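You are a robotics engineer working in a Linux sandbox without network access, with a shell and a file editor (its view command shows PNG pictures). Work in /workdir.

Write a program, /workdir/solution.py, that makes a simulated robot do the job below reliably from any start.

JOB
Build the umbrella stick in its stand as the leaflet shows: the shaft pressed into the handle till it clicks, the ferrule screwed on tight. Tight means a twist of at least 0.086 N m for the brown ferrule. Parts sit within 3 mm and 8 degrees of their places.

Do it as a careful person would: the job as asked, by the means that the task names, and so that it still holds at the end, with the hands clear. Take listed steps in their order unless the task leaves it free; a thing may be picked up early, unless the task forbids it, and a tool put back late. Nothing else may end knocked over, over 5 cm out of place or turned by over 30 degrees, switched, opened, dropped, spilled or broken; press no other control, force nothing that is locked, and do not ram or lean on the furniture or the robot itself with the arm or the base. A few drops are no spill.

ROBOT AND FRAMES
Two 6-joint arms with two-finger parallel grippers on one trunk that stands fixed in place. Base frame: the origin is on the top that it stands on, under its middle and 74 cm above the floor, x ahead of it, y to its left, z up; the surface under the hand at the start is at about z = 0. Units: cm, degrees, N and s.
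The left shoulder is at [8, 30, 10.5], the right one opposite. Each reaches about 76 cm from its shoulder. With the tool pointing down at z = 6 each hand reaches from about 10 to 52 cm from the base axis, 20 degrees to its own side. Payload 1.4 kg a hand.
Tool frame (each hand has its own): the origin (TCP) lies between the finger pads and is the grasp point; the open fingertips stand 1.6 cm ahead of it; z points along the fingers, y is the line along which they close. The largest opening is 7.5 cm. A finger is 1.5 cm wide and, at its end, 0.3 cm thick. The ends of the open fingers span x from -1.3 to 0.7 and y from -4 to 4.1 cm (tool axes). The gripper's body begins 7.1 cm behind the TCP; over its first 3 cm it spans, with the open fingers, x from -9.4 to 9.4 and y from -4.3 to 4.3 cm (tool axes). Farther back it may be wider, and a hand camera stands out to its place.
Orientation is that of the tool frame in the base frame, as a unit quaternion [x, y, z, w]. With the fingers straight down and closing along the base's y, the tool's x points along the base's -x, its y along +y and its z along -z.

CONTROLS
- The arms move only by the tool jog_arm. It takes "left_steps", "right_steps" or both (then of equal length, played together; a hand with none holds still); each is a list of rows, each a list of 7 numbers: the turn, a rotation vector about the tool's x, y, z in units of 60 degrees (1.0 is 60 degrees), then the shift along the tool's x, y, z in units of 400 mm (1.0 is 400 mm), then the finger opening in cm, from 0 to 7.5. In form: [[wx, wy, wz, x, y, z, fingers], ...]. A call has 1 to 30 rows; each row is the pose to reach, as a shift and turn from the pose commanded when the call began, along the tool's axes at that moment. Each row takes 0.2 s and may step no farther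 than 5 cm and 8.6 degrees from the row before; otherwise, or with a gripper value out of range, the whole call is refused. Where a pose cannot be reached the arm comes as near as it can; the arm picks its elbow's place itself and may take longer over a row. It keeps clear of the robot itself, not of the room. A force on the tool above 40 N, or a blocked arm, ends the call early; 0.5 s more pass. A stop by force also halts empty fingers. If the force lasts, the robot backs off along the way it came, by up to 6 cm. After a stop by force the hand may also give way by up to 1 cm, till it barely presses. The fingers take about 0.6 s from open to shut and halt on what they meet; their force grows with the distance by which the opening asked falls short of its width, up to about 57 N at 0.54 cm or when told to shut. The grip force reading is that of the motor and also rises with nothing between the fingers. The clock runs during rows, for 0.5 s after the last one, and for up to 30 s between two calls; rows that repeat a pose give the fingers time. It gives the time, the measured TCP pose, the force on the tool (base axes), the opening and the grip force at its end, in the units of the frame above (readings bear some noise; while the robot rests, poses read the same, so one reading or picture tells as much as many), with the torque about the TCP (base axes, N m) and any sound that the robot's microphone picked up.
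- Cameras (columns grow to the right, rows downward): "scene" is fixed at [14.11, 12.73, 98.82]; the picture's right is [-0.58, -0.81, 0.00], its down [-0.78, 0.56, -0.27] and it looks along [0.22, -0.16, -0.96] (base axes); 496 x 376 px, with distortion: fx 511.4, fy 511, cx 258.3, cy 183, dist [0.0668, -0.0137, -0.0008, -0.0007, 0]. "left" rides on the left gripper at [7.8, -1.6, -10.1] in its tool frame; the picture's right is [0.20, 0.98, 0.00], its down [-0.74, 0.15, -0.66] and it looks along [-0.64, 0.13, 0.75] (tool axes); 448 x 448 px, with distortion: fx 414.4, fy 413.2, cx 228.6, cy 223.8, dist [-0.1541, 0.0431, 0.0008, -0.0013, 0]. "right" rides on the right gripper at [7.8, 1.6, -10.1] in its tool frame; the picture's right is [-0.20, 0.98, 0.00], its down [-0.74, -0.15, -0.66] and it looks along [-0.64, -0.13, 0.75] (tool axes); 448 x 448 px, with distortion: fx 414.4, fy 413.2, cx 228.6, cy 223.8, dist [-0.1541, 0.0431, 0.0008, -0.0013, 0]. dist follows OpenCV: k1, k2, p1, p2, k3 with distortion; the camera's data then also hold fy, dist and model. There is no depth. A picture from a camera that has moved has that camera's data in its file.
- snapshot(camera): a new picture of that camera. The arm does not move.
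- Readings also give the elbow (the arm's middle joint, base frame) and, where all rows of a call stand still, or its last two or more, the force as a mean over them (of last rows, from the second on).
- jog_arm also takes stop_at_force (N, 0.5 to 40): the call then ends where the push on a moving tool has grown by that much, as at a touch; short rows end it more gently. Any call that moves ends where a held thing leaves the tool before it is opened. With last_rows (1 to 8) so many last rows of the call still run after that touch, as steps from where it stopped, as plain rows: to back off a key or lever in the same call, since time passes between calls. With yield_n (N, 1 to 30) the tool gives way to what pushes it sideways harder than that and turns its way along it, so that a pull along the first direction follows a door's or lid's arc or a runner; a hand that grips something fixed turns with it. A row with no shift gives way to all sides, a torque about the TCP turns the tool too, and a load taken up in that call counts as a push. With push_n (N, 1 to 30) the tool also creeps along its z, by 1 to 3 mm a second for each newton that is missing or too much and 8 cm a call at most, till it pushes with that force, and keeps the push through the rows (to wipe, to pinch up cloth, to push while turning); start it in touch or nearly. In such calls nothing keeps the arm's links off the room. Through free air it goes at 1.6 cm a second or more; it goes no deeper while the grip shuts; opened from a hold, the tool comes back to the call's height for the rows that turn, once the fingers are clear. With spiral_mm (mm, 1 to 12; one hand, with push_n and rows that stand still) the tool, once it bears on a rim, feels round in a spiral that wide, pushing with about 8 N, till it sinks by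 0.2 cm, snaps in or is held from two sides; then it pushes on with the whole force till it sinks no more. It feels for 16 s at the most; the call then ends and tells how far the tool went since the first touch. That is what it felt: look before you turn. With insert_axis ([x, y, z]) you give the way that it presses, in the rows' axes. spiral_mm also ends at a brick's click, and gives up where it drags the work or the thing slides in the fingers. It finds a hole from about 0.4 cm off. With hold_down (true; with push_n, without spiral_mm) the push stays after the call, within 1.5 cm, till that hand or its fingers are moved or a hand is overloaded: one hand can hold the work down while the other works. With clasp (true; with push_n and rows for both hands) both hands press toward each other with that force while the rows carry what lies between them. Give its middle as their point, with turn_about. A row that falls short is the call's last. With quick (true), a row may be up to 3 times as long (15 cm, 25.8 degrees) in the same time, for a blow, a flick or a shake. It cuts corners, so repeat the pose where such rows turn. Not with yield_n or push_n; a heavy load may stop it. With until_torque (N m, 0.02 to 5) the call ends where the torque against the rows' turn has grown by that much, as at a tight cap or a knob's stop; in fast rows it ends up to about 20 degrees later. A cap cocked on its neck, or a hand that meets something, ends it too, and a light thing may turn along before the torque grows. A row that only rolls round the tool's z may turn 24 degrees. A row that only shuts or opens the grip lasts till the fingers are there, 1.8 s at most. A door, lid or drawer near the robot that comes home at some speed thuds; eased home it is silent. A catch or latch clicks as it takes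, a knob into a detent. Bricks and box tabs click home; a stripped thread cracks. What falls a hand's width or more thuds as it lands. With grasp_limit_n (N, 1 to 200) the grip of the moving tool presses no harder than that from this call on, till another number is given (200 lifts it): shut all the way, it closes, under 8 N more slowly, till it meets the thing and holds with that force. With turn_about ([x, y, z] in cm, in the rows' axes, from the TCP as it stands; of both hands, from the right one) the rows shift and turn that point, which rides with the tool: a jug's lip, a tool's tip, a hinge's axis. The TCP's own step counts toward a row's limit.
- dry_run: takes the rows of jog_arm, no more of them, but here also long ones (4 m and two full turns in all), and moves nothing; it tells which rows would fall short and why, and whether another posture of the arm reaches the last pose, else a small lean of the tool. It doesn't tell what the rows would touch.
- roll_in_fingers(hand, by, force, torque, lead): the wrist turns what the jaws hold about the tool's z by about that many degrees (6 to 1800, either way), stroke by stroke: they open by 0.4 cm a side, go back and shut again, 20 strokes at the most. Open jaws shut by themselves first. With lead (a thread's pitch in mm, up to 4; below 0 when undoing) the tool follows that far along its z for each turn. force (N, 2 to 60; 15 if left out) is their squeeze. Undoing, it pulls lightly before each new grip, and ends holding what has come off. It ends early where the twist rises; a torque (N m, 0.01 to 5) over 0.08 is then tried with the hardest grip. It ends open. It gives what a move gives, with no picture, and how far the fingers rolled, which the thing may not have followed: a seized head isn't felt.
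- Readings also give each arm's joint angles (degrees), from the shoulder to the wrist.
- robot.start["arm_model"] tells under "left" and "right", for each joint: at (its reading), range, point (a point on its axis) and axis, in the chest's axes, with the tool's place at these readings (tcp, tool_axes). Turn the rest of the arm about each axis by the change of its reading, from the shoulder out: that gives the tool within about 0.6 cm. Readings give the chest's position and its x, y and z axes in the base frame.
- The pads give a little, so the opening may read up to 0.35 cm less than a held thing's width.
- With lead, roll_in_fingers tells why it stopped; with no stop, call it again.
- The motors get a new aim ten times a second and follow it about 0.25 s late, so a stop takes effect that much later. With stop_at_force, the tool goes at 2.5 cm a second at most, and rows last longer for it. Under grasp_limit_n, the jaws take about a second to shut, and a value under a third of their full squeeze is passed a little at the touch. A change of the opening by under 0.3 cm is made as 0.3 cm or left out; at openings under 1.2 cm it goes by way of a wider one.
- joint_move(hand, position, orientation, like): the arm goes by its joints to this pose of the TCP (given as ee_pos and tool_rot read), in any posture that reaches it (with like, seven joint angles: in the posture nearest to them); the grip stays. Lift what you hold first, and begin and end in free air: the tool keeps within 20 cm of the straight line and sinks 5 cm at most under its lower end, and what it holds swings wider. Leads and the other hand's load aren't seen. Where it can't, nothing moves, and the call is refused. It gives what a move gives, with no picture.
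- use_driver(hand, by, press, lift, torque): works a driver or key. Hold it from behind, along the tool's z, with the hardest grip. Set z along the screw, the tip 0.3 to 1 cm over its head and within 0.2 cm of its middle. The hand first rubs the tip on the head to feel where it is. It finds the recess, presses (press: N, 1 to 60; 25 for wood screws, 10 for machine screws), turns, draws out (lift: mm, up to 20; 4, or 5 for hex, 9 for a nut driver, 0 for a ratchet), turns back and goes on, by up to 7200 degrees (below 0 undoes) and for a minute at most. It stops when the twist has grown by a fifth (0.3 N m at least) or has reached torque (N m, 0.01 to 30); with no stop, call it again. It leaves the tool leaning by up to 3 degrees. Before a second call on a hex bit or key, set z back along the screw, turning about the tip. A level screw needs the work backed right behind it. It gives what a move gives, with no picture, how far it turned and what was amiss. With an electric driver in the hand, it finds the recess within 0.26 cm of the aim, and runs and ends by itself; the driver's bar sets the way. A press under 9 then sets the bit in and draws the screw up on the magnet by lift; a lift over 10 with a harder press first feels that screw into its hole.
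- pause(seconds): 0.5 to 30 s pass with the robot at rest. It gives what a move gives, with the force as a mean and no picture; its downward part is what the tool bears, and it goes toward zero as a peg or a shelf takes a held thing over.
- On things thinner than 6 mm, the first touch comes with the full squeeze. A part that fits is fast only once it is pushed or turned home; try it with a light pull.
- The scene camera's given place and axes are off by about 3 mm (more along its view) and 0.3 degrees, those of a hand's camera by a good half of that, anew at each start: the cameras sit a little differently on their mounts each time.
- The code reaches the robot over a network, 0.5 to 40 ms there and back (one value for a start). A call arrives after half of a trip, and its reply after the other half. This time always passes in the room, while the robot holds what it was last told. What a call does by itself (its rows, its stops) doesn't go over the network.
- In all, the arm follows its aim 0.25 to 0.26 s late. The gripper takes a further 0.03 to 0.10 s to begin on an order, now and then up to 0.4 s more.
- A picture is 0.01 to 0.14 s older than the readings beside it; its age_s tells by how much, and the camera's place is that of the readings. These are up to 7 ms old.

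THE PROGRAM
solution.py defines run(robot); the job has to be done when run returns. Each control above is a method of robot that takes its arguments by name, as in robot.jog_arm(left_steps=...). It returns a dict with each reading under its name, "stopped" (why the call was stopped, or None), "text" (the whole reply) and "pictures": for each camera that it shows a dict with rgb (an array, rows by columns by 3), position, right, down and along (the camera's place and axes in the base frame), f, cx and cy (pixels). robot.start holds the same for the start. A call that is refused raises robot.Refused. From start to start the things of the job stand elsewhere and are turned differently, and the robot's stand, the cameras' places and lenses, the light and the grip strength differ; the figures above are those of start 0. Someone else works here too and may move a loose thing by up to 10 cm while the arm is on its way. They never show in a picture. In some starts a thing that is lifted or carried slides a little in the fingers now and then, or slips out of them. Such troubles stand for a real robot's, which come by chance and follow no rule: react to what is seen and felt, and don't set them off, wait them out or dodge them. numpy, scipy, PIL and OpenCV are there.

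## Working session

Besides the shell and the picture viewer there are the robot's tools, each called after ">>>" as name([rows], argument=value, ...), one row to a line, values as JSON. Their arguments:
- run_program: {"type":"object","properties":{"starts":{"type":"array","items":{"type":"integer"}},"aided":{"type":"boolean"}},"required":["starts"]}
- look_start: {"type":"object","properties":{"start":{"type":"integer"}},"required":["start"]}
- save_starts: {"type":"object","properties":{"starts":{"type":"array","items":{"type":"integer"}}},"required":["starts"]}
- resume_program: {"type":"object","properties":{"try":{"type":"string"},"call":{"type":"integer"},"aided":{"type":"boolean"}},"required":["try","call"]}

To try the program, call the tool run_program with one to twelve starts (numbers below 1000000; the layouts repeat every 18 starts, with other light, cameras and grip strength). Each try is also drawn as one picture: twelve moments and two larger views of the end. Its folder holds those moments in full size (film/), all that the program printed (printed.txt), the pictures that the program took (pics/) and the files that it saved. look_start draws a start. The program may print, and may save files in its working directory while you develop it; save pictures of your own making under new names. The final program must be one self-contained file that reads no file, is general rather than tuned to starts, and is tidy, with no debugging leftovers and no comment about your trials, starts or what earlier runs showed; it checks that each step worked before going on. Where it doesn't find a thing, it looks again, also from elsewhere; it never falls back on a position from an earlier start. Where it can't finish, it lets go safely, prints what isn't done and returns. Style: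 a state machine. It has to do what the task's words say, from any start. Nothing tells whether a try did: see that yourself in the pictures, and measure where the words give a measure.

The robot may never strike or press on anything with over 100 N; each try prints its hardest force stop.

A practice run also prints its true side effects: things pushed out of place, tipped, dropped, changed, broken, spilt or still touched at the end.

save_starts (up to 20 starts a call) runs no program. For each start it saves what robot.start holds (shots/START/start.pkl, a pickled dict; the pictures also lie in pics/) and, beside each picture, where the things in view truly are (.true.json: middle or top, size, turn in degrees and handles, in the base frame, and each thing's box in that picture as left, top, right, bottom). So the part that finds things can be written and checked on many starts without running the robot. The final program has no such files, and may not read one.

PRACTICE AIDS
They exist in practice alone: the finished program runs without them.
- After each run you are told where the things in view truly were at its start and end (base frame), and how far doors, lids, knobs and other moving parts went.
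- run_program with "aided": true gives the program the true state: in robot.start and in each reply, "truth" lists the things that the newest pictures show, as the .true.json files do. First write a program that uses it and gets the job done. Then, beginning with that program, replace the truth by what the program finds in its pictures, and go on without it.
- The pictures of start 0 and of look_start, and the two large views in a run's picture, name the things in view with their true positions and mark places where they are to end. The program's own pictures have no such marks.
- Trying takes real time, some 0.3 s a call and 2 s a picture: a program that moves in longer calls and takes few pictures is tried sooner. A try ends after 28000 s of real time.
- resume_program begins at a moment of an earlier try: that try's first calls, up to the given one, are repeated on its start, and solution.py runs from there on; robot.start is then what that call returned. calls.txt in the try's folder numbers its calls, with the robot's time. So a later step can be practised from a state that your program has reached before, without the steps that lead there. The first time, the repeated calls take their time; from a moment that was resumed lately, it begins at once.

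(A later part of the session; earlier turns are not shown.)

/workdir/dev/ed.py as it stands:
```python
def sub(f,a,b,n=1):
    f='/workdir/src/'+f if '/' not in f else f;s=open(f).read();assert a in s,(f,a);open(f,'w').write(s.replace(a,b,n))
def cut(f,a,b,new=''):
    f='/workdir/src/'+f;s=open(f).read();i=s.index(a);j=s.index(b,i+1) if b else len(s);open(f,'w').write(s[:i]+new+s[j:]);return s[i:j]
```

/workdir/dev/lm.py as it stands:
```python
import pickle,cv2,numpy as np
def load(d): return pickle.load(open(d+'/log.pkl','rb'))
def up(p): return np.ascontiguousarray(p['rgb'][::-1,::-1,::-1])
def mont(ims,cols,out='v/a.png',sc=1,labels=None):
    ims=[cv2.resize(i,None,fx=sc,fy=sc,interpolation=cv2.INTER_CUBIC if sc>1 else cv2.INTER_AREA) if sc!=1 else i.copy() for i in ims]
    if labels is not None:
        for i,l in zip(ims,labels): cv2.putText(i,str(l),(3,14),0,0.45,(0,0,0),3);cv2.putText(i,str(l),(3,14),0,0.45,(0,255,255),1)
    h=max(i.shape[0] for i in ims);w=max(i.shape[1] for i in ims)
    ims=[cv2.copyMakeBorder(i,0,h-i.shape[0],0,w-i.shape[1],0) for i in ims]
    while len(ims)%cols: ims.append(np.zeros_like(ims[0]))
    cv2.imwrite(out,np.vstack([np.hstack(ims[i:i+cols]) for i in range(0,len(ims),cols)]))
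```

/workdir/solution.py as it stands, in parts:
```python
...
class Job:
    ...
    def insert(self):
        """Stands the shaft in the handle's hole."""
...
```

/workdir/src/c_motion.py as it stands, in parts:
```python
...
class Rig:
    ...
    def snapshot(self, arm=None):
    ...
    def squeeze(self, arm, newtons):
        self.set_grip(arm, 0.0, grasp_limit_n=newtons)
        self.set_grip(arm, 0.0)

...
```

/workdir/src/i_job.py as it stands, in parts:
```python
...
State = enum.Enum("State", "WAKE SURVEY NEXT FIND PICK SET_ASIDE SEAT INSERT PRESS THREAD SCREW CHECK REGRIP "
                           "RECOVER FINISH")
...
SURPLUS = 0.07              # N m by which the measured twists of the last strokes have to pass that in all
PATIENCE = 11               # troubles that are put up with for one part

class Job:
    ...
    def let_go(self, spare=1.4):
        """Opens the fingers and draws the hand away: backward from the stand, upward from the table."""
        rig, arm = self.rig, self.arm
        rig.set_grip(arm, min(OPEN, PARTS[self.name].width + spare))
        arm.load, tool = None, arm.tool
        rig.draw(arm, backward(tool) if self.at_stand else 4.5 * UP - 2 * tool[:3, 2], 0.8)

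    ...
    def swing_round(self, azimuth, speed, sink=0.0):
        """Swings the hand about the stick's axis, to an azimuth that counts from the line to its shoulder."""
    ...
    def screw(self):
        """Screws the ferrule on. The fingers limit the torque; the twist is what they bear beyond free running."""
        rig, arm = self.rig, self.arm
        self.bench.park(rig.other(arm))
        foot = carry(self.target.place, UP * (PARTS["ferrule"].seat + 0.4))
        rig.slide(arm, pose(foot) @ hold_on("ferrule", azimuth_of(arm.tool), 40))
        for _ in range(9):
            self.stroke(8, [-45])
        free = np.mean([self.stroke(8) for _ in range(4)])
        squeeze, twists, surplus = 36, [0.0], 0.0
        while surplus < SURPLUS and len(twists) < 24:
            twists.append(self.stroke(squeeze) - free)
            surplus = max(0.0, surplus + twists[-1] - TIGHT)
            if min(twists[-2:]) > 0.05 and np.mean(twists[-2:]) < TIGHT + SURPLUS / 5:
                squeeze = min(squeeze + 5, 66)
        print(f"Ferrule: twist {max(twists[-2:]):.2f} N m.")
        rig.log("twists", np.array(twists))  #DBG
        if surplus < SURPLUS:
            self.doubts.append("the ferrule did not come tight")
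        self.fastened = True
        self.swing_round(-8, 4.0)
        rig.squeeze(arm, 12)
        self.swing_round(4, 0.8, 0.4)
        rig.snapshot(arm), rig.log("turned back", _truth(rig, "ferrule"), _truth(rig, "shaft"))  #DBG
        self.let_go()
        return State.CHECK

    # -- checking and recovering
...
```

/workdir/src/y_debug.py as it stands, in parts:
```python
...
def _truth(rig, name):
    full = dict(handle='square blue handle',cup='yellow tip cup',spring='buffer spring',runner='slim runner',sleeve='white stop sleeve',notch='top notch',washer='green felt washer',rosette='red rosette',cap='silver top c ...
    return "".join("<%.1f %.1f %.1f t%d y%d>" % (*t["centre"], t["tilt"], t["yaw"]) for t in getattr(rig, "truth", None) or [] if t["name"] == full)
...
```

>>> run_program(starts=[413,414,415,416,417,418,419,420,421,422,423,424])

```text
start 413: the program ran to its end; ended at 1224 s after 715 calls; force stops 0; side effects: none; picture: runs/037_start413/film.png
truly, at the start (base frame, cm): square blue handle middle [36.2, 19.3, 3.7], turned 145.0 degrees; yellow tip cup middle [13.7, 2.8, 0.9], turned 21.0 degrees; buffer spring middle [40.0, 3.5, 1.3], turned 92.0 degrees; slim runner middle [16.4, -15.2, 2.2], turned 137.0 degrees; white stop sleeve middle [15.3, -5.1, 1.1], turned -13.0 degrees; top notch middle [26.0, 8.2, 1.5], turned -129.0 degrees; green felt washer middle [37.0, -5.0, 2.1], turned -81.0 degrees; red rosette middle [28.2, 27.2, 2.1], turned -105.0 degrees; silver top cap middle [25.0, -12.9, 2.3], turned -81.0 degrees; short shaft middle [40.8, 23.9, 9.7], turned -105.0 degrees; brown ferrule middle [40.9, 11.3, 1.9], turned 162.0 degrees; red upper shell middle [35.8, -31.0, 1.8], turned -90.0 degrees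; teal upper shell middle [35.8, -25.5, 1.8], turned -90.0 degrees; yellow upper shell middle [35.8, -36.5, 1.8], turned -90.0 degrees; peg board middle [33.7, 22.6, 2.0], turned -105.0 degrees; shell board middle [30.0, -31.0, 0.5], turned -90.0 degrees
truly, at the end (base frame, cm): square blue handle middle [30.0, 4.5, 3.6], turned -176.0 degrees; yellow tip cup middle [30.0, 4.5, 7.3], turned -3.0 degrees; buffer spring middle [30.0, 4.5, 8.0], turned 97.0 degrees; slim runner middle [30.0, 4.5, 11.5], turned 167.0 degrees; white stop sleeve middle [30.0, 4.5, 14.8], turned 16.0 degrees; red rosette middle [30.1, 4.5, 19.0], turned -133.0 degrees; silver top cap middle [30.1, 4.5, 19.6], turned -67.0 degrees; brown ferrule middle [30.0, 4.5, 21.9], turned 122.0 degrees; red lower shell middle [24.6, -36.5, 1.7], turned -90.0 degrees; teal lower shell middle [24.6, -31.0, 1.7], turned -90.0 degrees; yellow upper shell middle [35.8, -36.5, 1.8], turned -90.0 degrees; shell board middle [30.0, -31.0, 0.5], turned -90.0 degrees; red upper shell middle [35.8, -31.0, 1.8], turned -90.0 degrees; yellow lower shell middle [24.6, -25.5, 1.7], turned -90.0 degrees; teal upper shell middle [35.8, -25.5, 1.8], turned -90.0 degrees; peg board middle [33.6, 22.6, 2.0], turned -105.0 degrees
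Cup: it is not where it was seen.
Ferrule: twist 0.13 N m.
The umbrella stick is built.

start 414: the program ran to its end; ended at 1223 s after 714 calls; force stops 0; side effects: none; picture: runs/037_start414/film.png
truly, at the start (base frame, cm): square blue handle middle [47.9, 10.1, 2.8], turned -24.0 degrees; yellow tip cup middle [28.5, 8.6, 0.9], turned -40.0 degrees; buffer spring middle [49.4, 28.4, 1.3], turned -7.0 degrees; slim runner middle [18.6, 1.3, 2.2], turned -62.0 degrees; white stop sleeve middle [11.2, -12.3, 1.1], turned -56.0 degrees; top notch middle [37.5, 19.2, 1.6], turned 34.0 degrees; green felt washer middle [45.3, -7.0, 2.1], turned -83.0 degrees; red rosette middle [26.0, 23.5, 2.1], turned -92.0 degrees; silver top cap middle [33.2, -14.6, 2.3], turned -83.0 degrees; short shaft middle [39.0, 23.0, 9.7], turned -92.0 degrees; brown ferrule middle [42.9, 7.5, 1.9], turned 154.0 degrees; red upper shell middle [40.8, -31.0, 1.8], turned -90.0 degrees; teal upper shell middle [40.8, -25.5, 1.8], turned -90.0 degrees; yellow upper shell middle [40.8, -36.5, 1.8], turned -90.0 degrees; shell board middle [35.0, -31.0, 0.5], turned -90.0 degrees; yellow lower shell middle [29.6, -25.5, 1.7], turned -90.0 degrees
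truly, at the end (base frame, cm): square blue handle middle [35.0, 4.5, 3.6], turned 6.0 degrees; yellow tip cup middle [35.0, 4.5, 7.3], turned -19.0 degrees; slim runner middle [35.0, 4.5, 11.5], turned -77.0 degrees; white stop sleeve middle [35.0, 4.5, 14.8], turned -7.0 degrees; top notch middle [35.0, 4.5, 18.0], turned 74.0 degrees; green felt washer middle [35.0, 4.5, 18.8], turned -80.0 degrees; red rosette middle [35.0, 4.5, 19.0], turned -127.0 degrees; silver top cap middle [35.0, 4.5, 19.6], turned -58.0 degrees; short shaft middle [35.0, 4.5, 12.6], turned -84.0 degrees; brown ferrule middle [35.0, 4.5, 21.9], turned 133.0 degrees; red lower shell middle [29.6, -36.5, 1.7], turned -90.0 degrees; teal lower shell middle [29.6, -31.0, 1.7], turned -90.0 degrees; yellow lower shell middle [29.6, -25.5, 1.7], turned -90.0 degrees; shell board middle [35.0, -31.0, 0.5], turned -90.0 degrees; yellow upper shell middle [40.8, -36.5, 1.8], turned -90.0 degrees; red upper shell middle [40.8, -31.0, 1.8], turned -90.0 degrees
Ferrule: twist 0.12 N m.
The umbrella stick is built.

start 415: the program ran to its end; ended at 1213 s after 715 calls; force stops 0; side effects: none; picture: runs/037_start415/film.png
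truly, at the start (base frame, cm): square blue handle middle [46.9, -0.4, 2.8], turned 97.0 degrees; yellow tip cup middle [49.1, 9.6, 0.9], turned -48.0 degrees; buffer spring middle [43.8, 7.6, 1.3], turned 91.0 degrees; slim runner middle [47.4, -8.3, 2.2], turned 112.0 degrees; white stop sleeve middle [25.6, -3.3, 1.1], turned 94.0 degrees; top notch middle [25.1, 1.6, 0.7], turned 119.0 degrees; green felt washer middle [37.4, -11.1, 2.1], turned -96.0 degrees; red rosette middle [22.2, 23.8, 2.1], turned -84.0 degrees; silver top cap middle [23.9, -15.7, 2.3], turned -96.0 degrees; short shaft middle [35.1, 25.2, 9.7], turned -84.0 degrees; brown ferrule middle [46.1, -14.0, 1.9], turned -28.0 degrees; red upper shell middle [40.8, -31.0, 1.8], turned -90.0 degrees; teal upper shell middle [40.8, -25.5, 1.8], turned -90.0 degrees; yellow upper shell middle [40.8, -36.5, 1.8], turned -90.0 degrees; shell board middle [35.0, -31.0, 0.5], turned -90.0 degrees; teal lower shell middle [29.6, -31.0, 1.7], turned -90.0 degrees
truly, at the end (base frame, cm): square blue handle middle [35.0, 4.5, 3.6], turned -175.0 degrees; yellow tip cup middle [35.0, 4.5, 7.3], turned -66.0 degrees; buffer spring middle [35.1, 4.5, 8.0], turned 93.0 degrees; slim runner middle [35.0, 4.5, 11.5], turned 147.0 degrees; white stop sleeve middle [35.0, 4.5, 14.8], turned 131.0 degrees; red rosette middle [35.0, 4.5, 19.0], turned -118.0 degrees; silver top cap middle [35.0, 4.5, 19.6], turned -84.0 degrees; brown ferrule middle [35.0, 4.5, 21.9], turned -31.0 degrees; red lower shell middle [29.6, -36.5, 1.7], turned -90.0 degrees; teal lower shell middle [29.6, -31.0, 1.7], turned -90.0 degrees; yellow upper shell middle [40.8, -36.5, 1.8], turned -90.0 degrees; shell board middle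 [35.0, -31.0, 0.5], turned -90.0 degrees; yellow lower shell middle [29.6, -25.5, 1.7], turned -90.0 degrees; red upper shell middle [40.8, -31.0, 1.8], turned -90.0 degrees; peg board middle [28.9, 21.5, 2.0], turned -84.0 degrees; teal upper shell middle [40.8, -25.5, 1.8], turned -90.0 degrees
Sleeve: it is not where it was seen.
Ferrule: twist 0.14 N m.
The umbrella stick is built.

start 416: the program ran to its end; ended at 1246 s after 724 calls; force stops 0; side effects: none; picture: runs/037_start416/film.png
truly, at the start (base frame, cm): square blue handle middle [43.3, 13.5, 2.8], turned -150.0 degrees; yellow tip cup middle [46.5, 2.2, 0.9], turned 35.0 degrees; buffer spring middle [45.9, 8.2, 1.3], turned 180.0 degrees; slim runner middle [22.1, -11.7, 2.2], turned 56.0 degrees; white stop sleeve middle [50.0, -20.1, 1.1], turned 60.0 degrees; top notch middle [20.3, 15.9, 1.6], turned 35.0 degrees; green felt washer middle [41.5, -7.5, 2.1], turned -90.0 degrees; red rosette middle [20.9, 22.2, 2.1], turned -96.0 degrees; silver top cap middle [28.5, -13.5, 2.3], turned -90.0 degrees; short shaft middle [33.9, 20.9, 9.7], turned -96.0 degrees; brown ferrule middle [21.9, 4.5, 1.9], turned -13.0 degrees; red upper shell middle [40.8, -31.0, 1.8], turned -90.0 degrees; teal upper shell middle [40.8, -25.5, 1.8], turned -90.0 degrees; yellow upper shell middle [40.8, -36.5, 1.8], turned -90.0 degrees; shell board middle [35.0, -31.0, 0.5], turned -90.0 degrees; teal lower shell middle [29.6, -31.0, 1.7], turned -90.0 degrees
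truly, at the end (base frame, cm): square blue handle middle [35.0, 4.5, 3.6], turned -86.0 degrees; yellow tip cup middle [35.0, 4.5, 7.3], turned 56.0 degrees; slim runner middle [35.0, 4.5, 11.5], turned 92.0 degrees; red rosette middle [35.0, 4.5, 19.0], turned -126.0 degrees; silver top cap middle [35.0, 4.5, 19.6], turned -73.0 degrees; brown ferrule middle [35.0, 4.5, 21.9], turned -51.0 degrees; red lower shell middle [29.6, -36.5, 1.7], turned -90.0 degrees; teal lower shell middle [29.6, -31.0, 1.7], turned -90.0 degrees; yellow upper shell middle [40.8, -36.5, 1.8], turned -90.0 degrees; shell board middle [35.0, -31.0, 0.5], turned -90.0 degrees; yellow lower shell middle [29.6, -25.5, 1.7], turned -90.0 degrees; red upper shell middle [40.8, -31.0, 1.8], turned -90.0 degrees; teal upper shell middle [40.8, -25.5, 1.8], turned -90.0 degrees; peg board middle [27.0, 18.5, 2.0], turned -96.0 degrees; button board middle [35.0, -74.0, 1.0], turned -90.0 degrees; peg board middle [35.0, -10.5, 1.1], turned -90.0 degrees
Cup: it is not where it was seen.
Ferrule: twist 0.16 N m.
The umbrella stick is built.

start 417: the program ran to its end; ended at 1254 s after 743 calls; force stops 0; side effects: none; picture: runs/037_start417/film.png
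truly, at the start (base frame, cm): square blue handle middle [44.7, 22.8, 2.8], turned -80.0 degrees; yellow tip cup middle [22.8, -11.6, 1.8], turned 158.0 degrees; buffer spring middle [29.5, 23.6, 1.3], turned 160.0 degrees; slim runner middle [16.5, 4.9, 2.2], turned -10.0 degrees; white stop sleeve middle [45.0, 0.2, 1.1], turned 134.0 degrees; top notch middle [31.3, 29.2, 0.7], turned -32.0 degrees; green felt washer middle [31.7, -11.6, 2.1], turned -81.0 degrees; red rosette middle [23.3, 15.5, 2.1], turned -91.0 degrees; silver top cap middle [19.8, -19.6, 2.3], turned -81.0 degrees; short shaft middle [36.3, 15.3, 9.7], turned -91.0 degrees; brown ferrule middle [42.9, 8.7, 1.9], turned 47.0 degrees; teal upper shell middle [35.8, -30.5, 1.8], turned -90.0 degrees; red upper shell middle [35.8, -36.0, 1.8], turned -90.0 degrees; yellow upper shell middle [35.8, -41.5, 1.8], turned -90.0 degrees; shell board middle [30.0, -36.0, 0.5], turned -90.0 degrees; yellow lower shell middle [24.6, -30.5, 1.7], turned -90.0 degrees
truly, at the end (base frame, cm): square blue handle middle [30.0, -0.5, 3.6], turned -176.0 degrees; yellow tip cup middle [30.0, -0.5, 7.3], turned 165.0 degrees; slim runner middle [30.0, -0.5, 11.5], turned -23.0 degrees; white stop sleeve middle [30.0, -0.5, 14.8], turned 154.0 degrees; top notch middle [30.0, -0.5, 18.0], turned -93.0 degrees; green felt washer middle [30.0, -0.6, 18.8], turned -92.0 degrees; red rosette middle [30.0, -0.6, 19.0], turned -124.0 degrees; silver top cap middle [30.0, -0.5, 19.6], turned -74.0 degrees; short shaft middle [30.0, -0.5, 12.6], turned -80.0 degrees; brown ferrule middle [30.0, -0.5, 21.9], turned -9.0 degrees; red lower shell middle [24.6, -41.5, 1.7], turned -90.0 degrees; teal lower shell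 middle [24.6, -36.0, 1.7], turned -90.0 degrees; yellow upper shell middle [35.8, -41.5, 1.8], turned -90.0 degrees; shell board middle [30.0, -36.0, 0.5], turned -90.0 degrees; red upper shell middle [35.8, -36.0, 1.8], turned -90.0 degrees; yellow lower shell middle [24.6, -30.5, 1.7], turned -90.0 degrees
Ferrule: twist 0.14 N m.
The umbrella stick is built.

start 418: the program ran to its end; ended at 1259 s after 744 calls; force stops 0; side effects: none; picture: runs/037_start418/film.png
truly, at the start (base frame, cm): square blue handle middle [49.2, -15.2, 2.8], turned -52.0 degrees; yellow tip cup middle [46.3, 6.6, 0.9], turned -35.0 degrees; buffer spring middle [13.3, 16.7, 1.3], turned 123.0 degrees; slim runner middle [35.9, 0.6, 3.0], turned 163.0 degrees; white stop sleeve middle [10.8, -3.2, 1.1], turned 64.0 degrees; top notch middle [20.3, 2.0, 0.7], turned -49.0 degrees; green felt washer middle [41.5, -7.5, 2.1], turned -90.0 degrees; red rosette middle [34.7, 25.3, 2.1], turned -94.0 degrees; silver top cap middle [28.5, -13.5, 2.3], turned -90.0 degrees; short shaft middle [47.6, 24.3, 9.7], turned -94.0 degrees; brown ferrule middle [28.1, 9.2, 1.9], turned -43.0 degrees; red upper shell middle [40.8, -31.0, 1.8], turned -90.0 degrees; teal upper shell middle [40.8, -25.5, 1.8], turned -90.0 degrees; peg board middle [40.9, 21.8, 2.0], turned -94.0 degrees; yellow upper shell middle [40.8, -36.5, 1.8], turned -90.0 degrees; shell board middle [35.0, -31.0, 0.5], turned -90.0 degrees
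truly, at the end (base frame, cm): square blue handle middle [35.0, 4.5, 3.6], turned 5.0 degrees; yellow tip cup middle [35.0, 4.5, 7.3], turned -32.0 degrees; slim runner middle [35.0, 4.5, 11.5], turned 115.0 degrees; white stop sleeve middle [35.0, 4.5, 14.8], turned 112.0 degrees; red rosette middle [35.0, 4.5, 19.0], turned -119.0 degrees; silver top cap middle [35.0, 4.5, 19.6], turned -84.0 degrees; brown ferrule middle [35.0, 4.5, 21.9], turned -84.0 degrees; red lower shell middle [29.6, -36.5, 1.7], turned -90.0 degrees; teal lower shell middle [29.6, -31.0, 1.7], turned -90.0 degrees; yellow upper shell middle [40.8, -36.5, 1.8], turned -90.0 degrees; shell board middle [35.0, -31.0, 0.5], turned -90.0 degrees; yellow lower shell middle [29.6, -25.5, 1.7], turned -90.0 degrees; red upper shell middle [40.8, -31.0, 1.8], turned -90.0 degrees; teal upper shell middle [40.8, -25.5, 1.8], turned -90.0 degrees; peg board middle [40.9, 21.8, 2.0], turned -94.0 degrees; button board middle [35.0, -74.0, 1.0], turned -90.0 degrees
Ferrule: twist 0.16 N m.
The umbrella stick is built.

start 419: the program ran to its end; ended at 1239 s after 717 calls; force stops 0; side effects: none; picture: runs/037_start419/film.png
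truly, at the start (base frame, cm): square blue handle middle [42.8, 33.5, 2.8], turned -49.0 degrees; yellow tip cup middle [10.0, -4.1, 0.9], turned -59.0 degrees; buffer spring middle [24.2, 32.9, 1.3], turned 67.0 degrees; slim runner middle [27.2, 0.6, 2.2], turned 7.0 degrees; white stop sleeve middle [20.1, -2.8, 1.1], turned 55.0 degrees; top notch middle [22.9, 6.3, 0.7], turned 108.0 degrees; green felt washer middle [41.5, -7.5, 2.1], turned -90.0 degrees; red rosette middle [24.0, 22.2, 2.1], turned -95.0 degrees; silver top cap middle [28.5, -13.5, 2.3], turned -90.0 degrees; short shaft middle [37.0, 21.2, 9.7], turned -95.0 degrees; brown ferrule middle [43.4, -19.6, 1.9], turned -27.0 degrees; red upper shell middle [40.8, -31.0, 1.8], turned -90.0 degrees; teal upper shell middle [40.8, -25.5, 1.8], turned -90.0 degrees; yellow upper shell middle [40.8, -36.5, 1.8], turned -90.0 degrees; shell board middle [35.0, -31.0, 0.5], turned -90.0 degrees; yellow lower shell middle [29.6, -25.5, 1.7], turned -90.0 degrees
truly, at the end (base frame, cm): square blue handle middle [35.0, 4.5, 3.6], turned -87.0 degrees; yellow tip cup middle [35.0, 4.5, 7.3], turned -125.0 degrees; buffer spring middle [35.0, 4.5, 8.0], turned -19.0 degrees; slim runner middle [35.0, 4.5, 11.5], turned 4.0 degrees; white stop sleeve middle [35.0, 4.5, 14.8], turned 86.0 degrees; red rosette middle [35.0, 4.5, 19.0], turned -122.0 degrees; silver top cap middle [35.0, 4.5, 19.6], turned -73.0 degrees; brown ferrule middle [35.0, 4.5, 21.9], turned 5.0 degrees; red lower shell middle [29.6, -36.5, 1.7], turned -90.0 degrees; teal lower shell middle [29.6, -31.0, 1.7], turned -90.0 degrees; yellow upper shell middle [40.8, -36.5, 1.8], turned -90.0 degrees; shell board middle [35.0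, -31.0, 0.5], turned -90.0 degrees; yellow lower shell middle [29.6, -25.5, 1.7], turned -90.0 degrees; red upper shell middle [40.8, -31.0, 1.8], turned -90.0 degrees; teal upper shell middle [40.8, -25.5, 1.8], turned -90.0 degrees; peg board middle [29.6, 18.9, 2.0], turned -93.0 degrees
Ferrule: twist 0.16 N m.
The umbrella stick is built.

start 420: the program ran to its end; ended at 1342 s after 811 calls; force stops 0; side effects: none; picture: runs/037_start420/film.png
truly, at the start (base frame, cm): square blue handle middle [41.8, -1.0, 2.8], turned 168.0 degrees; yellow tip cup middle [48.0, 3.3, 0.9], turned -74.0 degrees; buffer spring middle [19.3, 16.6, 1.3], turned 97.0 degrees; slim runner middle [49.1, -16.7, 2.2], turned -132.0 degrees; white stop sleeve middle [27.5, -8.9, 1.1], turned 2.0 degrees; top notch middle [23.5, -4.6, 0.7], turned -107.0 degrees; green felt washer middle [37.8, -14.7, 2.1], turned -86.0 degrees; red rosette middle [31.4, 19.4, 2.1], turned -94.0 degrees; silver top cap middle [25.2, -21.5, 2.3], turned -86.0 degrees; short shaft middle [44.3, 18.5, 9.7], turned -94.0 degrees; brown ferrule middle [49.4, -2.3, 1.9], turned -173.0 degrees; teal upper shell middle [40.8, -30.5, 1.8], turned -90.0 degrees; red upper shell middle [40.8, -36.0, 1.8], turned -90.0 degrees; shell board middle [35.0, -36.0, 0.5], turned -90.0 degrees; yellow lower shell middle [29.6, -30.5, 1.7], turned -90.0 degrees; yellow upper shell middle [40.8, -41.5, 1.8], turned -90.0 degrees
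truly, at the end (base frame, cm): square blue handle middle [35.0, -0.5, 3.6], turned 94.0 degrees; yellow tip cup middle [34.9, -0.5, 7.3], turned -76.0 degrees; slim runner middle [35.0, -0.5, 11.5], turned -98.0 degrees; white stop sleeve middle [35.0, -0.5, 14.8], turned 22.0 degrees; top notch middle [35.0, -0.5, 18.0], turned -94.0 degrees; green felt washer middle [35.0, -0.5, 18.8], turned -81.0 degrees; red rosette middle [35.0, -0.5, 19.0], turned -131.0 degrees; silver top cap middle [35.0, -0.5, 19.6], turned -68.0 degrees; short shaft middle [35.0, -0.5, 12.6], turned -85.0 degrees; brown ferrule middle [35.0, -0.5, 21.9], turned 156.0 degrees; red lower shell middle [29.6, -41.5, 1.7], turned -90.0 degrees; teal lower shell middle [29.6, -36.0, 1.7], turned -90.0 degrees; yellow lower shell middle [29.6, -30.5, 1.7], turned -90.0 degrees; shell board middle [35.0, -36.0, 0.5], turned -90.0 degrees; yellow upper shell middle [40.8, -41.5, 1.8], turned -90.0 degrees; red upper shell middle [40.8, -36.0, 1.8], turned -90.0 degrees
Handle: a move ended early: stopped in row 6 (left hand): the held thing left the tool; the commanded pose is now the measured one.
Handle: it slipped out of the fingers.
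Ferrule: twist 0.13 N m.
The umbrella stick is built.

start 421: the program ran to its end; ended at 1562 s after 939 calls; force stops 0; side effects: none; picture: runs/037_start421/film.png
truly, at the start (base frame, cm): square blue handle middle [34.9, 15.6, 2.4], turned 165.0 degrees; yellow tip cup middle [22.7, -8.1, 1.8], turned -160.0 degrees; slim runner middle [49.2, -19.3, 2.2], turned -174.0 degrees; white stop sleeve middle [45.0, 3.2, 1.1], turned 115.0 degrees; top notch middle [29.9, 7.5, 0.8], turned 171.0 degrees; green felt washer middle [32.5, -7.0, 2.1], turned -78.0 degrees; red rosette middle [28.4, 26.7, 2.1], turned -106.0 degrees; silver top cap middle [21.0, -15.6, 2.3], turned -78.0 degrees; short shaft middle [40.9, 23.2, 9.7], turned -106.0 degrees; brown ferrule middle [40.9, -6.5, 1.9], turned 28.0 degrees; red upper shell middle [40.8, -31.0, 1.8], turned -90.0 degrees; teal upper shell middle [40.8, -25.5, 1.8], turned -90.0 degrees; yellow upper shell middle [40.8, -36.5, 1.8], turned -90.0 degrees; shell board middle [35.0, -31.0, 0.5], turned -90.0 degrees; teal lower shell middle [29.6, -31.0, 1.7], turned -90.0 degrees; yellow lower shell middle [29.6, -25.5, 1.7], turned -90.0 degrees
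truly, at the end (base frame, cm): square blue handle middle [35.0, 4.5, 3.6], turned 95.0 degrees; yellow tip cup middle [35.0, 4.5, 7.3], turned -142.0 degrees; slim runner middle [35.0, 4.4, 11.5], turned -128.0 degrees; white stop sleeve middle [35.0, 4.5, 14.8], turned 136.0 degrees; top notch middle [35.0, 4.5, 18.0], turned 138.0 degrees; green felt washer middle [35.0, 4.5, 18.8], turned -67.0 degrees; red rosette middle [35.0, 4.5, 19.0], turned -136.0 degrees; silver top cap middle [35.0, 4.5, 19.6], turned -57.0 degrees; short shaft middle [35.0, 4.5, 12.6], turned -98.0 degrees; brown ferrule middle [35.0, 4.5, 21.9], turned -1.0 degrees; red lower shell middle [29.6, -36.5, 1.7], turned -90.0 degrees; teal lower shell middle [29.6, -31.0, 1.7], turned -90.0 degrees; yellow upper shell middle [40.8, -36.5, 1.8], turned -90.0 degrees; shell board middle [35.0, -31.0, 0.5], turned -90.0 degrees; yellow lower shell middle [29.6, -25.5, 1.7], turned -90.0 degrees; red upper shell middle [40.8, -31.0, 1.8], turned -90.0 degrees
Survey: the hands' cameras do not agree with the picture from above.
Ferrule: twist 0.15 N m.
The umbrella stick is built.

start 422: the program ran to its end; ended at 1431 s after 774 calls; force stops 0; side effects: none; picture: runs/037_start422/film.png
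truly, at the start (base frame, cm): square blue handle middle [39.0, 30.1, 2.8], turned -107.0 degrees; yellow tip cup middle [19.1, -3.0, 0.9], turned -143.0 degrees; buffer spring middle [12.6, 14.6, 1.3], turned -178.0 degrees; slim runner middle [47.5, 19.8, 2.2], turned -7.0 degrees; white stop sleeve middle [19.5, 12.8, 1.1], turned -67.0 degrees; top notch middle [46.7, 6.6, 0.7], turned -157.0 degrees; green felt washer middle [44.8, -9.1, 2.1], turned -90.0 degrees; red rosette middle [27.2, 22.0, 2.1], turned -92.0 degrees; silver top cap middle [31.8, -15.0, 2.3], turned -90.0 degrees; short shaft middle [40.2, 21.5, 9.7], turned -92.0 degrees; brown ferrule middle [37.6, -0.2, 2.7], turned -45.0 degrees; red upper shell middle [40.8, -31.0, 1.8], turned -90.0 degrees; teal upper shell middle [40.8, -25.5, 1.8], turned -90.0 degrees; yellow upper shell middle [40.8, -36.5, 1.8], turned -90.0 degrees; shell board middle [35.0, -31.0, 0.5], turned -90.0 degrees; teal lower shell middle [29.6, -31.0, 1.7], turned -90.0 degrees
truly, at the end (base frame, cm): square blue handle middle [35.0, 4.5, 3.6], turned -85.0 degrees; yellow tip cup middle [35.0, 4.5, 7.3], turned -109.0 degrees; buffer spring middle [35.0, 4.5, 8.0], turned 154.0 degrees; slim runner middle [35.0, 4.5, 11.5], turned -23.0 degrees; white stop sleeve middle [35.0, 4.5, 14.8], turned -82.0 degrees; red rosette middle [35.0, 4.5, 19.0], turned -115.0 degrees; silver top cap middle [35.0, 4.5, 19.6], turned -86.0 degrees; brown ferrule middle [35.0, 4.5, 21.9], turned -142.0 degrees; red lower shell middle [29.6, -36.5, 1.7], turned -90.0 degrees; teal lower shell middle [29.6, -31.0, 1.7], turned -90.0 degrees; yellow upper shell middle [40.8, -36.5, 1.8], turned -90.0 degrees; shell board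 middle [35.0, -31.0, 0.5], turned -90.0 degrees; yellow lower shell middle [29.6, -25.5, 1.7], turned -90.0 degrees; red upper shell middle [40.8, -31.0, 1.8], turned -90.0 degrees; teal upper shell middle [40.8, -25.5, 1.8], turned -90.0 degrees; peg board middle [33.5, 18.7, 2.0], turned -92.0 degrees
Sleeve: it is not where it was seen.
Ferrule: twist 0.14 N m.
The umbrella stick is built.

start 423: the program ran to its end; ended at 1276 s after 772 calls; force stops 0; side effects: none; picture: runs/037_start423/film.png
truly, at the start (base frame, cm): square blue handle middle [17.4, 22.0, 2.8], turned -167.0 degrees; yellow tip cup middle [47.6, 1.8, 0.9], turned -166.0 degrees; buffer spring middle [32.0, 28.1, 1.3], turned 66.0 degrees; slim runner middle [49.4, 16.3, 2.2], turned 121.0 degrees; top notch middle [20.8, 5.9, 0.7], turned 78.0 degrees; green felt washer middle [38.8, -11.3, 2.1], turned -80.0 degrees; red rosette middle [29.2, 20.3, 2.1], turned -92.0 degrees; silver top cap middle [27.1, -19.6, 2.3], turned -80.0 degrees; short shaft middle [42.2, 19.7, 9.7], turned -92.0 degrees; brown ferrule middle [27.3, -0.9, 1.9], turned 160.0 degrees; teal upper shell middle [40.8, -30.5, 1.8], turned -90.0 degrees; red upper shell middle [40.8, -36.0, 1.8], turned -90.0 degrees; shell board middle [35.0, -36.0, 0.5], turned -90.0 degrees; yellow lower shell middle [29.6, -30.5, 1.7], turned -90.0 degrees; yellow upper shell middle [40.8, -41.5, 1.8], turned -90.0 degrees; teal lower shell middle [29.6, -36.0, 1.7], turned -90.0 degrees
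truly, at the end (base frame, cm): square blue handle middle [35.0, -0.5, 3.6], turned 95.0 degrees; yellow tip cup middle [35.0, -0.5, 7.3], turned -175.0 degrees; slim runner middle [35.0, -0.5, 11.5], turned 93.0 degrees; white stop sleeve middle [35.0, -0.5, 14.8], turned -178.0 degrees; top notch middle [35.0, -0.5, 18.0], turned 53.0 degrees; green felt washer middle [35.0, -0.5, 18.8], turned -86.0 degrees; red rosette middle [35.0, -0.5, 19.0], turned -122.0 degrees; silver top cap middle [35.0, -0.5, 19.6], turned -73.0 degrees; short shaft middle [35.0, -0.5, 12.6], turned -110.0 degrees; brown ferrule middle [35.0, -0.5, 21.9], turned 157.0 degrees; red lower shell middle [29.6, -41.5, 1.7], turned -90.0 degrees; teal lower shell middle [29.6, -36.0, 1.7], turned -90.0 degrees; yellow lower shell middle [29.6, -30.5, 1.7], turned -90.0 degrees; shell board middle [35.0, -36.0, 0.5], turned -90.0 degrees; yellow upper shell middle [40.8, -41.5, 1.8], turned -90.0 degrees; red upper shell middle [40.8, -36.0, 1.8], turned -90.0 degrees
Ferrule: twist 0.15 N m.
The umbrella stick is built.

start 424: the program ran to its end; ended at 1202 s after 695 calls; force stops 0; side effects: none; picture: runs/037_start424/film.png
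truly, at the start (base frame, cm): square blue handle middle [44.1, -0.1, 2.8], turned -101.0 degrees; yellow tip cup middle [28.5, 9.0, 0.9], turned -2.0 degrees; buffer spring middle [23.1, 6.1, 1.3], turned -90.0 degrees; slim runner middle [49.8, -3.5, 2.2], turned 135.0 degrees; white stop sleeve middle [30.1, -4.2, 1.1], turned 124.0 degrees; top notch middle [10.2, 13.4, 0.7], turned 154.0 degrees; green felt washer middle [36.1, -8.0, 2.1], turned -89.0 degrees; red rosette middle [29.8, 22.9, 2.1], turned -80.0 degrees; silver top cap middle [23.2, -14.3, 2.3], turned -89.0 degrees; short shaft middle [42.6, 25.1, 9.7], turned -80.0 degrees; brown ferrule middle [42.9, 4.6, 1.9], turned 40.0 degrees; red upper shell middle [40.8, -31.0, 1.8], turned -90.0 degrees; teal upper shell middle [40.8, -25.5, 1.8], turned -90.0 degrees; yellow upper shell middle [40.8, -36.5, 1.8], turned -90.0 degrees; shell board middle [35.0, -31.0, 0.5], turned -90.0 degrees; teal lower shell middle [29.6, -31.0, 1.7], turned -90.0 degrees
truly, at the end (base frame, cm): square blue handle middle [35.0, 4.5, 3.6], turned -85.0 degrees; yellow tip cup middle [35.0, 4.5, 7.3], turned 23.0 degrees; slim runner middle [35.0, 4.5, 11.5], turned 156.0 degrees; white stop sleeve middle [35.0, 4.5, 14.8], turned 158.0 degrees; red rosette middle [35.0, 4.5, 19.0], turned -105.0 degrees; silver top cap middle [35.0, 4.5, 19.6], turned -63.0 degrees; brown ferrule middle [35.0, 4.5, 21.9], turned -10.0 degrees; red lower shell middle [29.6, -36.5, 1.7], turned -90.0 degrees; teal lower shell middle [29.6, -31.0, 1.7], turned -90.0 degrees; yellow upper shell middle [40.8, -36.5, 1.8], turned -90.0 degrees; shell board middle [35.0, -31.0, 0.5], turned -90.0 degrees; yellow lower shell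 middle [29.6, -25.5, 1.7], turned -90.0 degrees; red upper shell middle [40.8, -31.0, 1.8], turned -90.0 degrees; teal upper shell middle [40.8, -25.5, 1.8], turned -90.0 degrees; peg board middle [36.6, 21.1, 2.0], turned -80.0 degrees; button board middle [35.0, -74.0, 1.0], turned -90.0 degrees
Ferrule: twist 0.14 N m.
The umbrella stick is built.
```

```bash
cd /workdir && cp solution.py dev/final_037.py && cp -r src /tmp/src_bak_037 && ls runs/037_start416/pics | tail -5 && grep -n -i "left the tool" runs/037_start420/calls.txt | cut -c1-200 | head; ls runs/037_start420/pics | sed -n '30,75p' | tr '\n' ' '; cat > /tmp/m.py <<'E'
import sys,glob,cv2,numpy as np
sys.path.insert(0,'/workdir/dev')
from lm import mont
ims=[];L=[]
for d in sorted(glob.glob('/workdir/runs/037_*')):
    fs=sorted(glob.glob(d+'/pics/*.png'),key=lambda f:int(f.split('/')[-1].split('_')[0]))
    # the picture taken when the sleeve or later was checked: use the last two
    ims.append(cv2.imread(d+'/film.png')[600:,:640]);L.append(d[-3:])
mont([cv2.resize(i,(480,300)) for i in ims],3,labels=L)
E
python /tmp/m.py
```

```text
651_left.png
775_left.json
775_left.png
776_right.json
776_right.png
036_left.png 039_left.json 039_left.png 043_right.json 043_right.png 045_right.json 045_right.png 048_right.json 048_right.png 050_right.json 050_right.png 053_right.json 053_right.png 055_right.json 055_right.png 058_right.json 058_right.png 060_right.json 060_right.png 063_right.json 063_right.png 065_right.json 065_right.png 068_right.json 068_right.png 072_right.json 072_right.png 074_right.json 074_right.png 077_right.json 077_right.png 079_right.json 079_right.png 082_right.json 082_right.png 084_right.json 084_right.png 092_left.json 092_left.png 095_left.json 095_left.png 108_scene.json 108_scene.png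 110_right.json 110_right.png 112_right.json 
```

View /workdir/runs/037_start420/film.png

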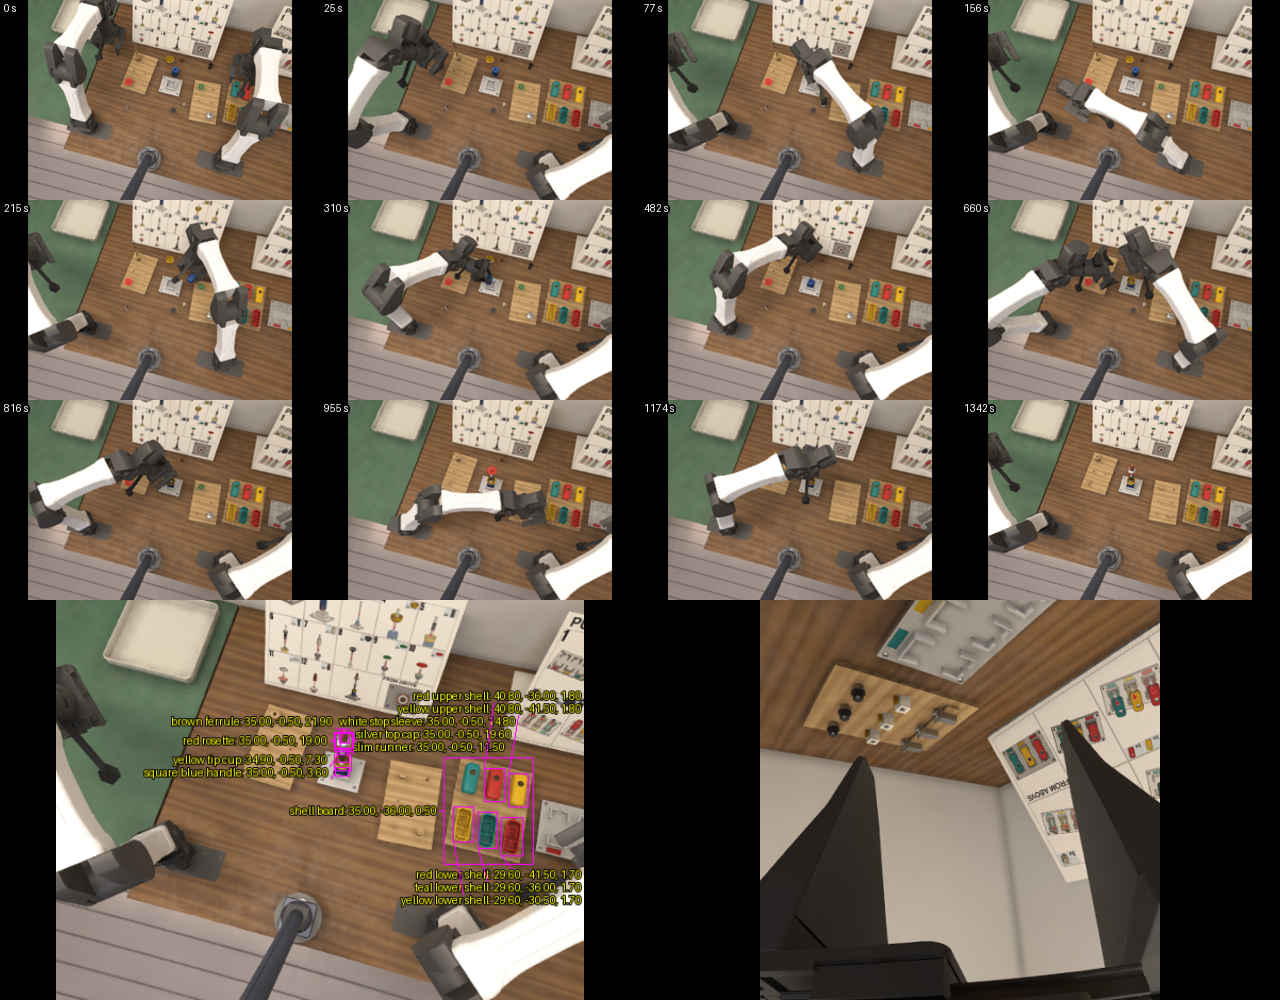

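```bash
cd /workdir && cat > dev/lastpics.py <<'E'
"""lastpics.py RUNPREFIX : for each try, the hand picture that shows the stick best near the end"""
import sys,glob,cv2,json,numpy as np
sys.path.insert(0,'/workdir/dev')
from lm import mont
ims=[];L=[]
for d in sorted(glob.glob(f'/workdir/runs/{sys.argv[1]}*')):
    fs=sorted(glob.glob(d+'/pics/*.png'),key=lambda f:int(f.split('/')[-1].split('_')[0]))[-8:]
    def score(f):
        h=cv2.cvtColor(cv2.imread(f),cv2.COLOR_BGR2HSV);m=(h[...,0]>100)&(h[...,0]<125)&(h[...,1]>130)&(h[...,2]>50)
        return cv2.erode(m.astype(np.uint8),np.ones((5,5))).sum()
    f=max(fs,key=score);ims.append(cv2.resize(cv2.imread(f)[::-1,::-1],(420,420)));L.append(d.split('start')[-1]+' '+f.split('/')[-1])
mont(ims,4,labels=L)
E
python dev/lastpics.py 037
```

```text
(no output)
```

View /workdir/v/a.png

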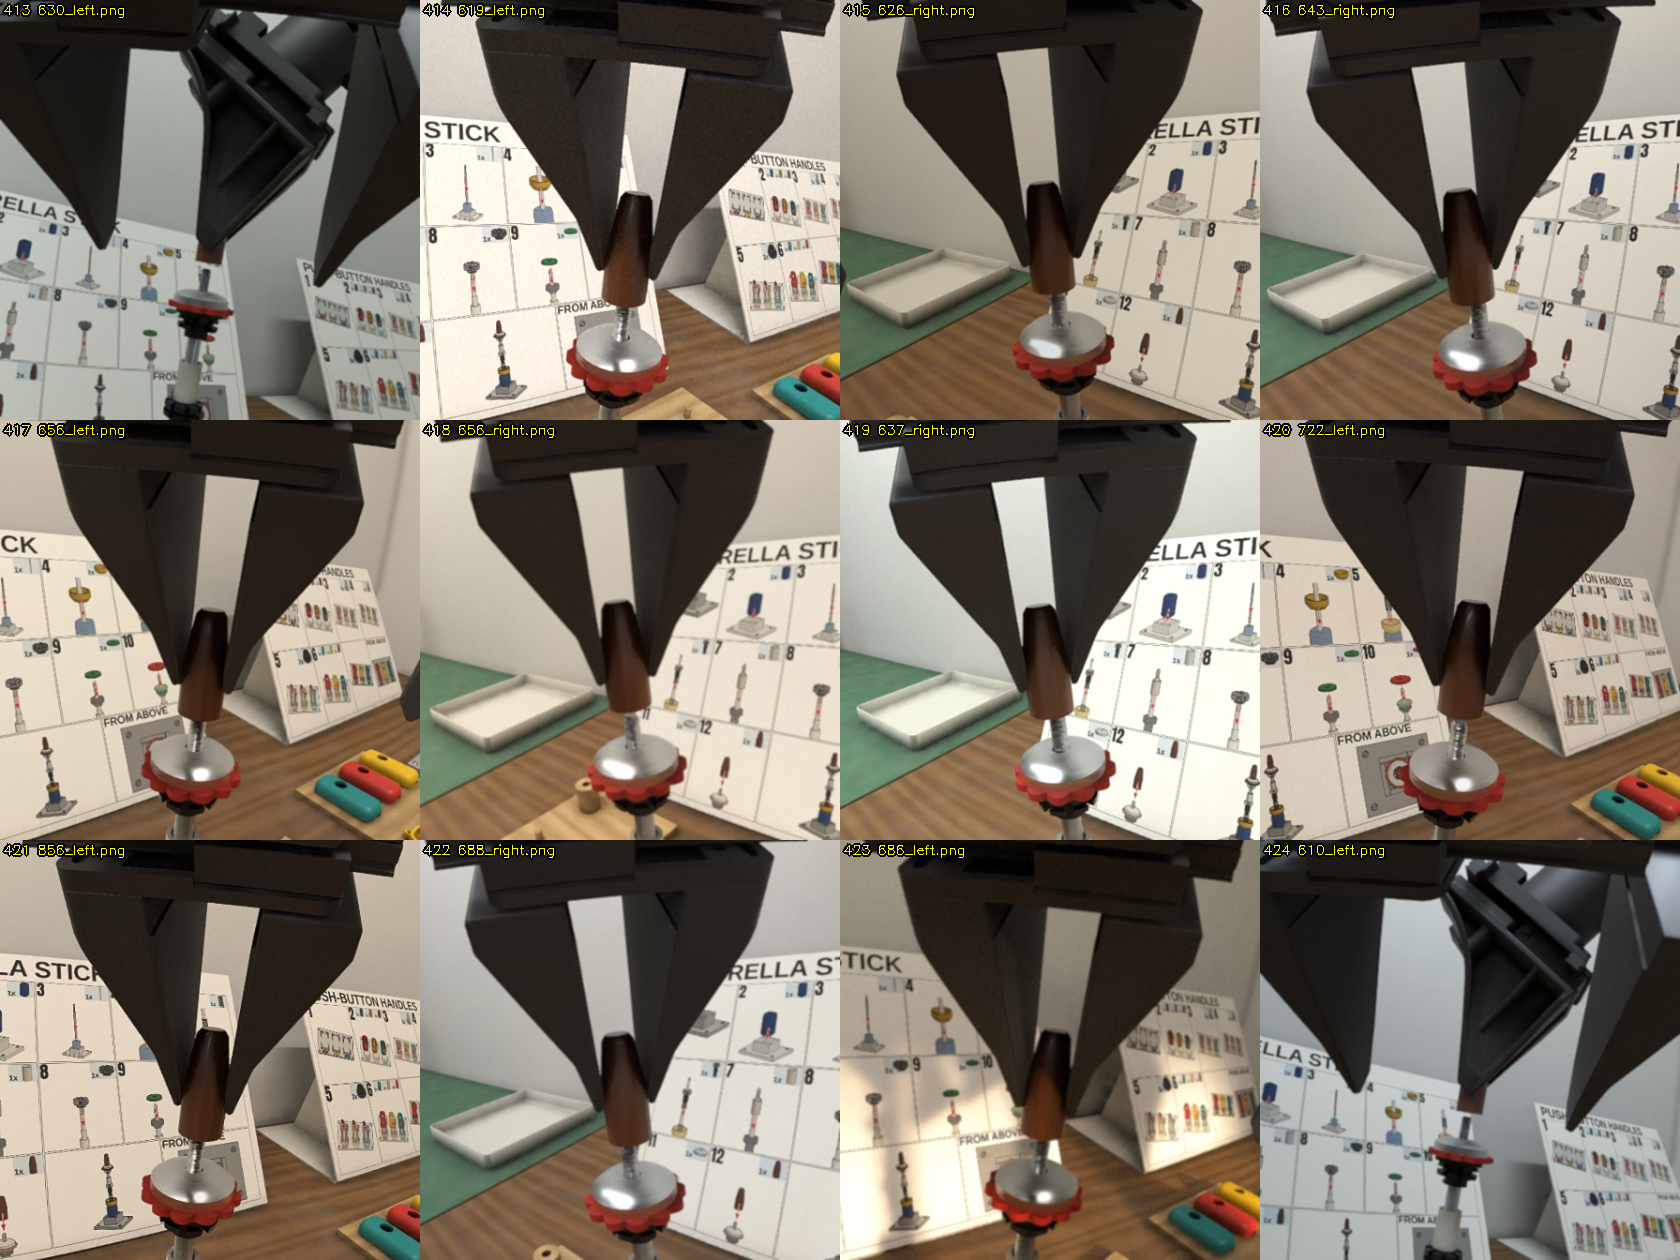

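```bash
cd /workdir && for d in runs/036_* runs/034_*; do echo -n "${d##*start} "; grep "stroke" $d/log.txt | tail -1 | grep -o "<.*" | tr '\n' ' '; echo -n " | "; grep "turned back" $d/log.txt | grep -o "<.*" | tr '\n' ' '; echo -n " | "; grep "on stand" $d/log.txt | tail -2 | grep -o "<[^<]*$" | grep -o "y[-0-9]*" | tr '\n' ' '; echo; done | sed 's/[0-9.-]* [0-9.-]* \([0-9.]*\) t/\1 t/g' | cut -c1-170
```

```text
401 <21.9 t1 y-14> <12.6 t1 y-124>  | <21.9 t0 y1> <12.6 t0 y-109>  | y-91 y-84 
402 <21.9 t1 y135> <12.6 t1 y-104>  | <21.9 t1 y151> <12.6 t1 y-89>  | y89 y94 
403 <21.9 t1 y-20> <12.6 t1 y-125>  | <21.9 t1 y-5> <12.6 t1 y-110>  | y180 y-176 
404 <21.9 t1 y-148> <12.6 t1 y-96>  | <21.9 t0 y-134> <12.6 t0 y-82>  | y-92 y-86 
405 <21.9 t1 y136> <12.6 t1 y-109>  | <21.9 t1 y151> <12.6 t1 y-94>  | y91 y95 
406 <21.9 t0 y-27> <12.6 t0 y-94>  | <21.9 t1 y-13> <12.6 t1 y-81>  | y-89 y-86 
407 <21.9 t1 y-4> <12.6 t1 y-122>  | <21.9 t0 y11> <12.6 t0 y-108>  | y-179 y-176 
408 <21.9 t0 y-126> <12.6 t0 y-124>  | <21.9 t1 y-111> <12.6 t1 y-110>  | y0 y4 
409 <21.9 t0 y141> <12.6 t0 y-100>  | <21.9 t0 y154> <12.6 t0 y-87>  | y90 y93 
410 <21.9 t1 y-64> <12.6 t1 y-125>  | <21.9 t1 y-49> <12.6 t1 y-111>  | y1 y5 
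411 <21.9 t0 y65> <12.6 t0 y-107>  | <21.9 t0 y79> <12.6 t0 y-93>  | y-90 y-86 
412 <21.9 t1 y145> <12.6 t1 y-97>  | <21.9 t1 y158> <12.6 t1 y-83>  | y-1 y4 
375 <21.9 t1 y69> <12.6 t1 y-122>  | <21.9 t0 y83> <12.6 t0 y-108>  | y-90 y-86 
376 <21.9 t1 y149> <12.6 t1 y-96>  | <21.9 t1 y165> <12.6 t1 y-80>  | y-90 y-85 
377 <21.9 t0 y110> <12.6 t0 y-119>  | <21.9 t0 y124> <12.6 t0 y-105>  | y-180 y-176 
378 <21.9 t1 y112> <12.6 t1 y-98>  | <21.9 t0 y127> <12.6 t0 y-83>  | y-1 y4 
379 <21.9 t0 y-51> <12.6 t0 y-100>  | <21.9 t0 y-36> <12.6 t0 y-85>  | y180 y-176 
380 <21.9 t0 y-82> <12.6 t0 y-122>  | <21.9 t0 y-70> <12.6 t0 y-109>  | y-89 y-87 
381 <21.9 t0 y-22> <12.6 t0 y-94>  | <21.9 t0 y-8> <12.6 t0 y-80>  | y-179 y-177 
382 <21.9 t0 y-101> <12.6 t0 y-151>  | <21.9 t0 y-90> <12.6 t0 y-139>  | y1 y2 
383 <21.9 t0 y-23> <12.6 t0 y-126>  | <21.9 t0 y-7> <12.6 t0 y-110>  | y-90 y-85 
384 <21.9 t1 y133> <12.6 t1 y-106>  | <21.9 t0 y148> <12.6 t0 y-91>  | y91 y96 
385 <21.9 t1 y-7> <12.6 t1 y-120>  | <21.9 t0 y9> <12.6 t0 y-104>  | y-179 y-175 
386 <21.9 t0 y-158> <12.6 t0 y-97>  | <21.9 t0 y-145> <12.6 t0 y-83>  | y-90 y-87 
```

```bash
cd /workdir && cat > /tmp/e.py <<'E'
import sys;sys.path.insert(0,'/workdir/dev')
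from ed import sub
sub('i_job.py','''        self.swing_round(-8, 4.0)
        rig.squeeze(arm, 12)
        self.swing_round(4, 0.8, 0.4)
        rig.snapshot(arm), rig.log("turned back", _truth(rig, "ferrule"), _truth(rig, "shaft"))  #DBG
        self.let_go()
        return State.CHECK
''','''        self.square_handle()
        rig.snapshot(arm), rig.log("turned back", _truth(rig, "ferrule"), _truth(rig, "shaft"))  #DBG
        self.let_go()
        return State.CHECK

    def square_handle(self):
        """Turns the whole stick back, with a light grip, by the handle's play in the socket."""
        self.swing_round(-HANDLE_PLAY, 4.0)
        self.rig.squeeze(self.arm, 12)
        self.swing_round(0, 0.8, 0.4)
''')
sub('i_job.py','''PATIENCE = 11 ''','''HANDLE_PLAY = 8             # degrees by which screwing turns the handle in its socket
PATIENCE = 11 ''')
E
python /tmp/e.py; python dev/build.py
```

```text
(no output)
```

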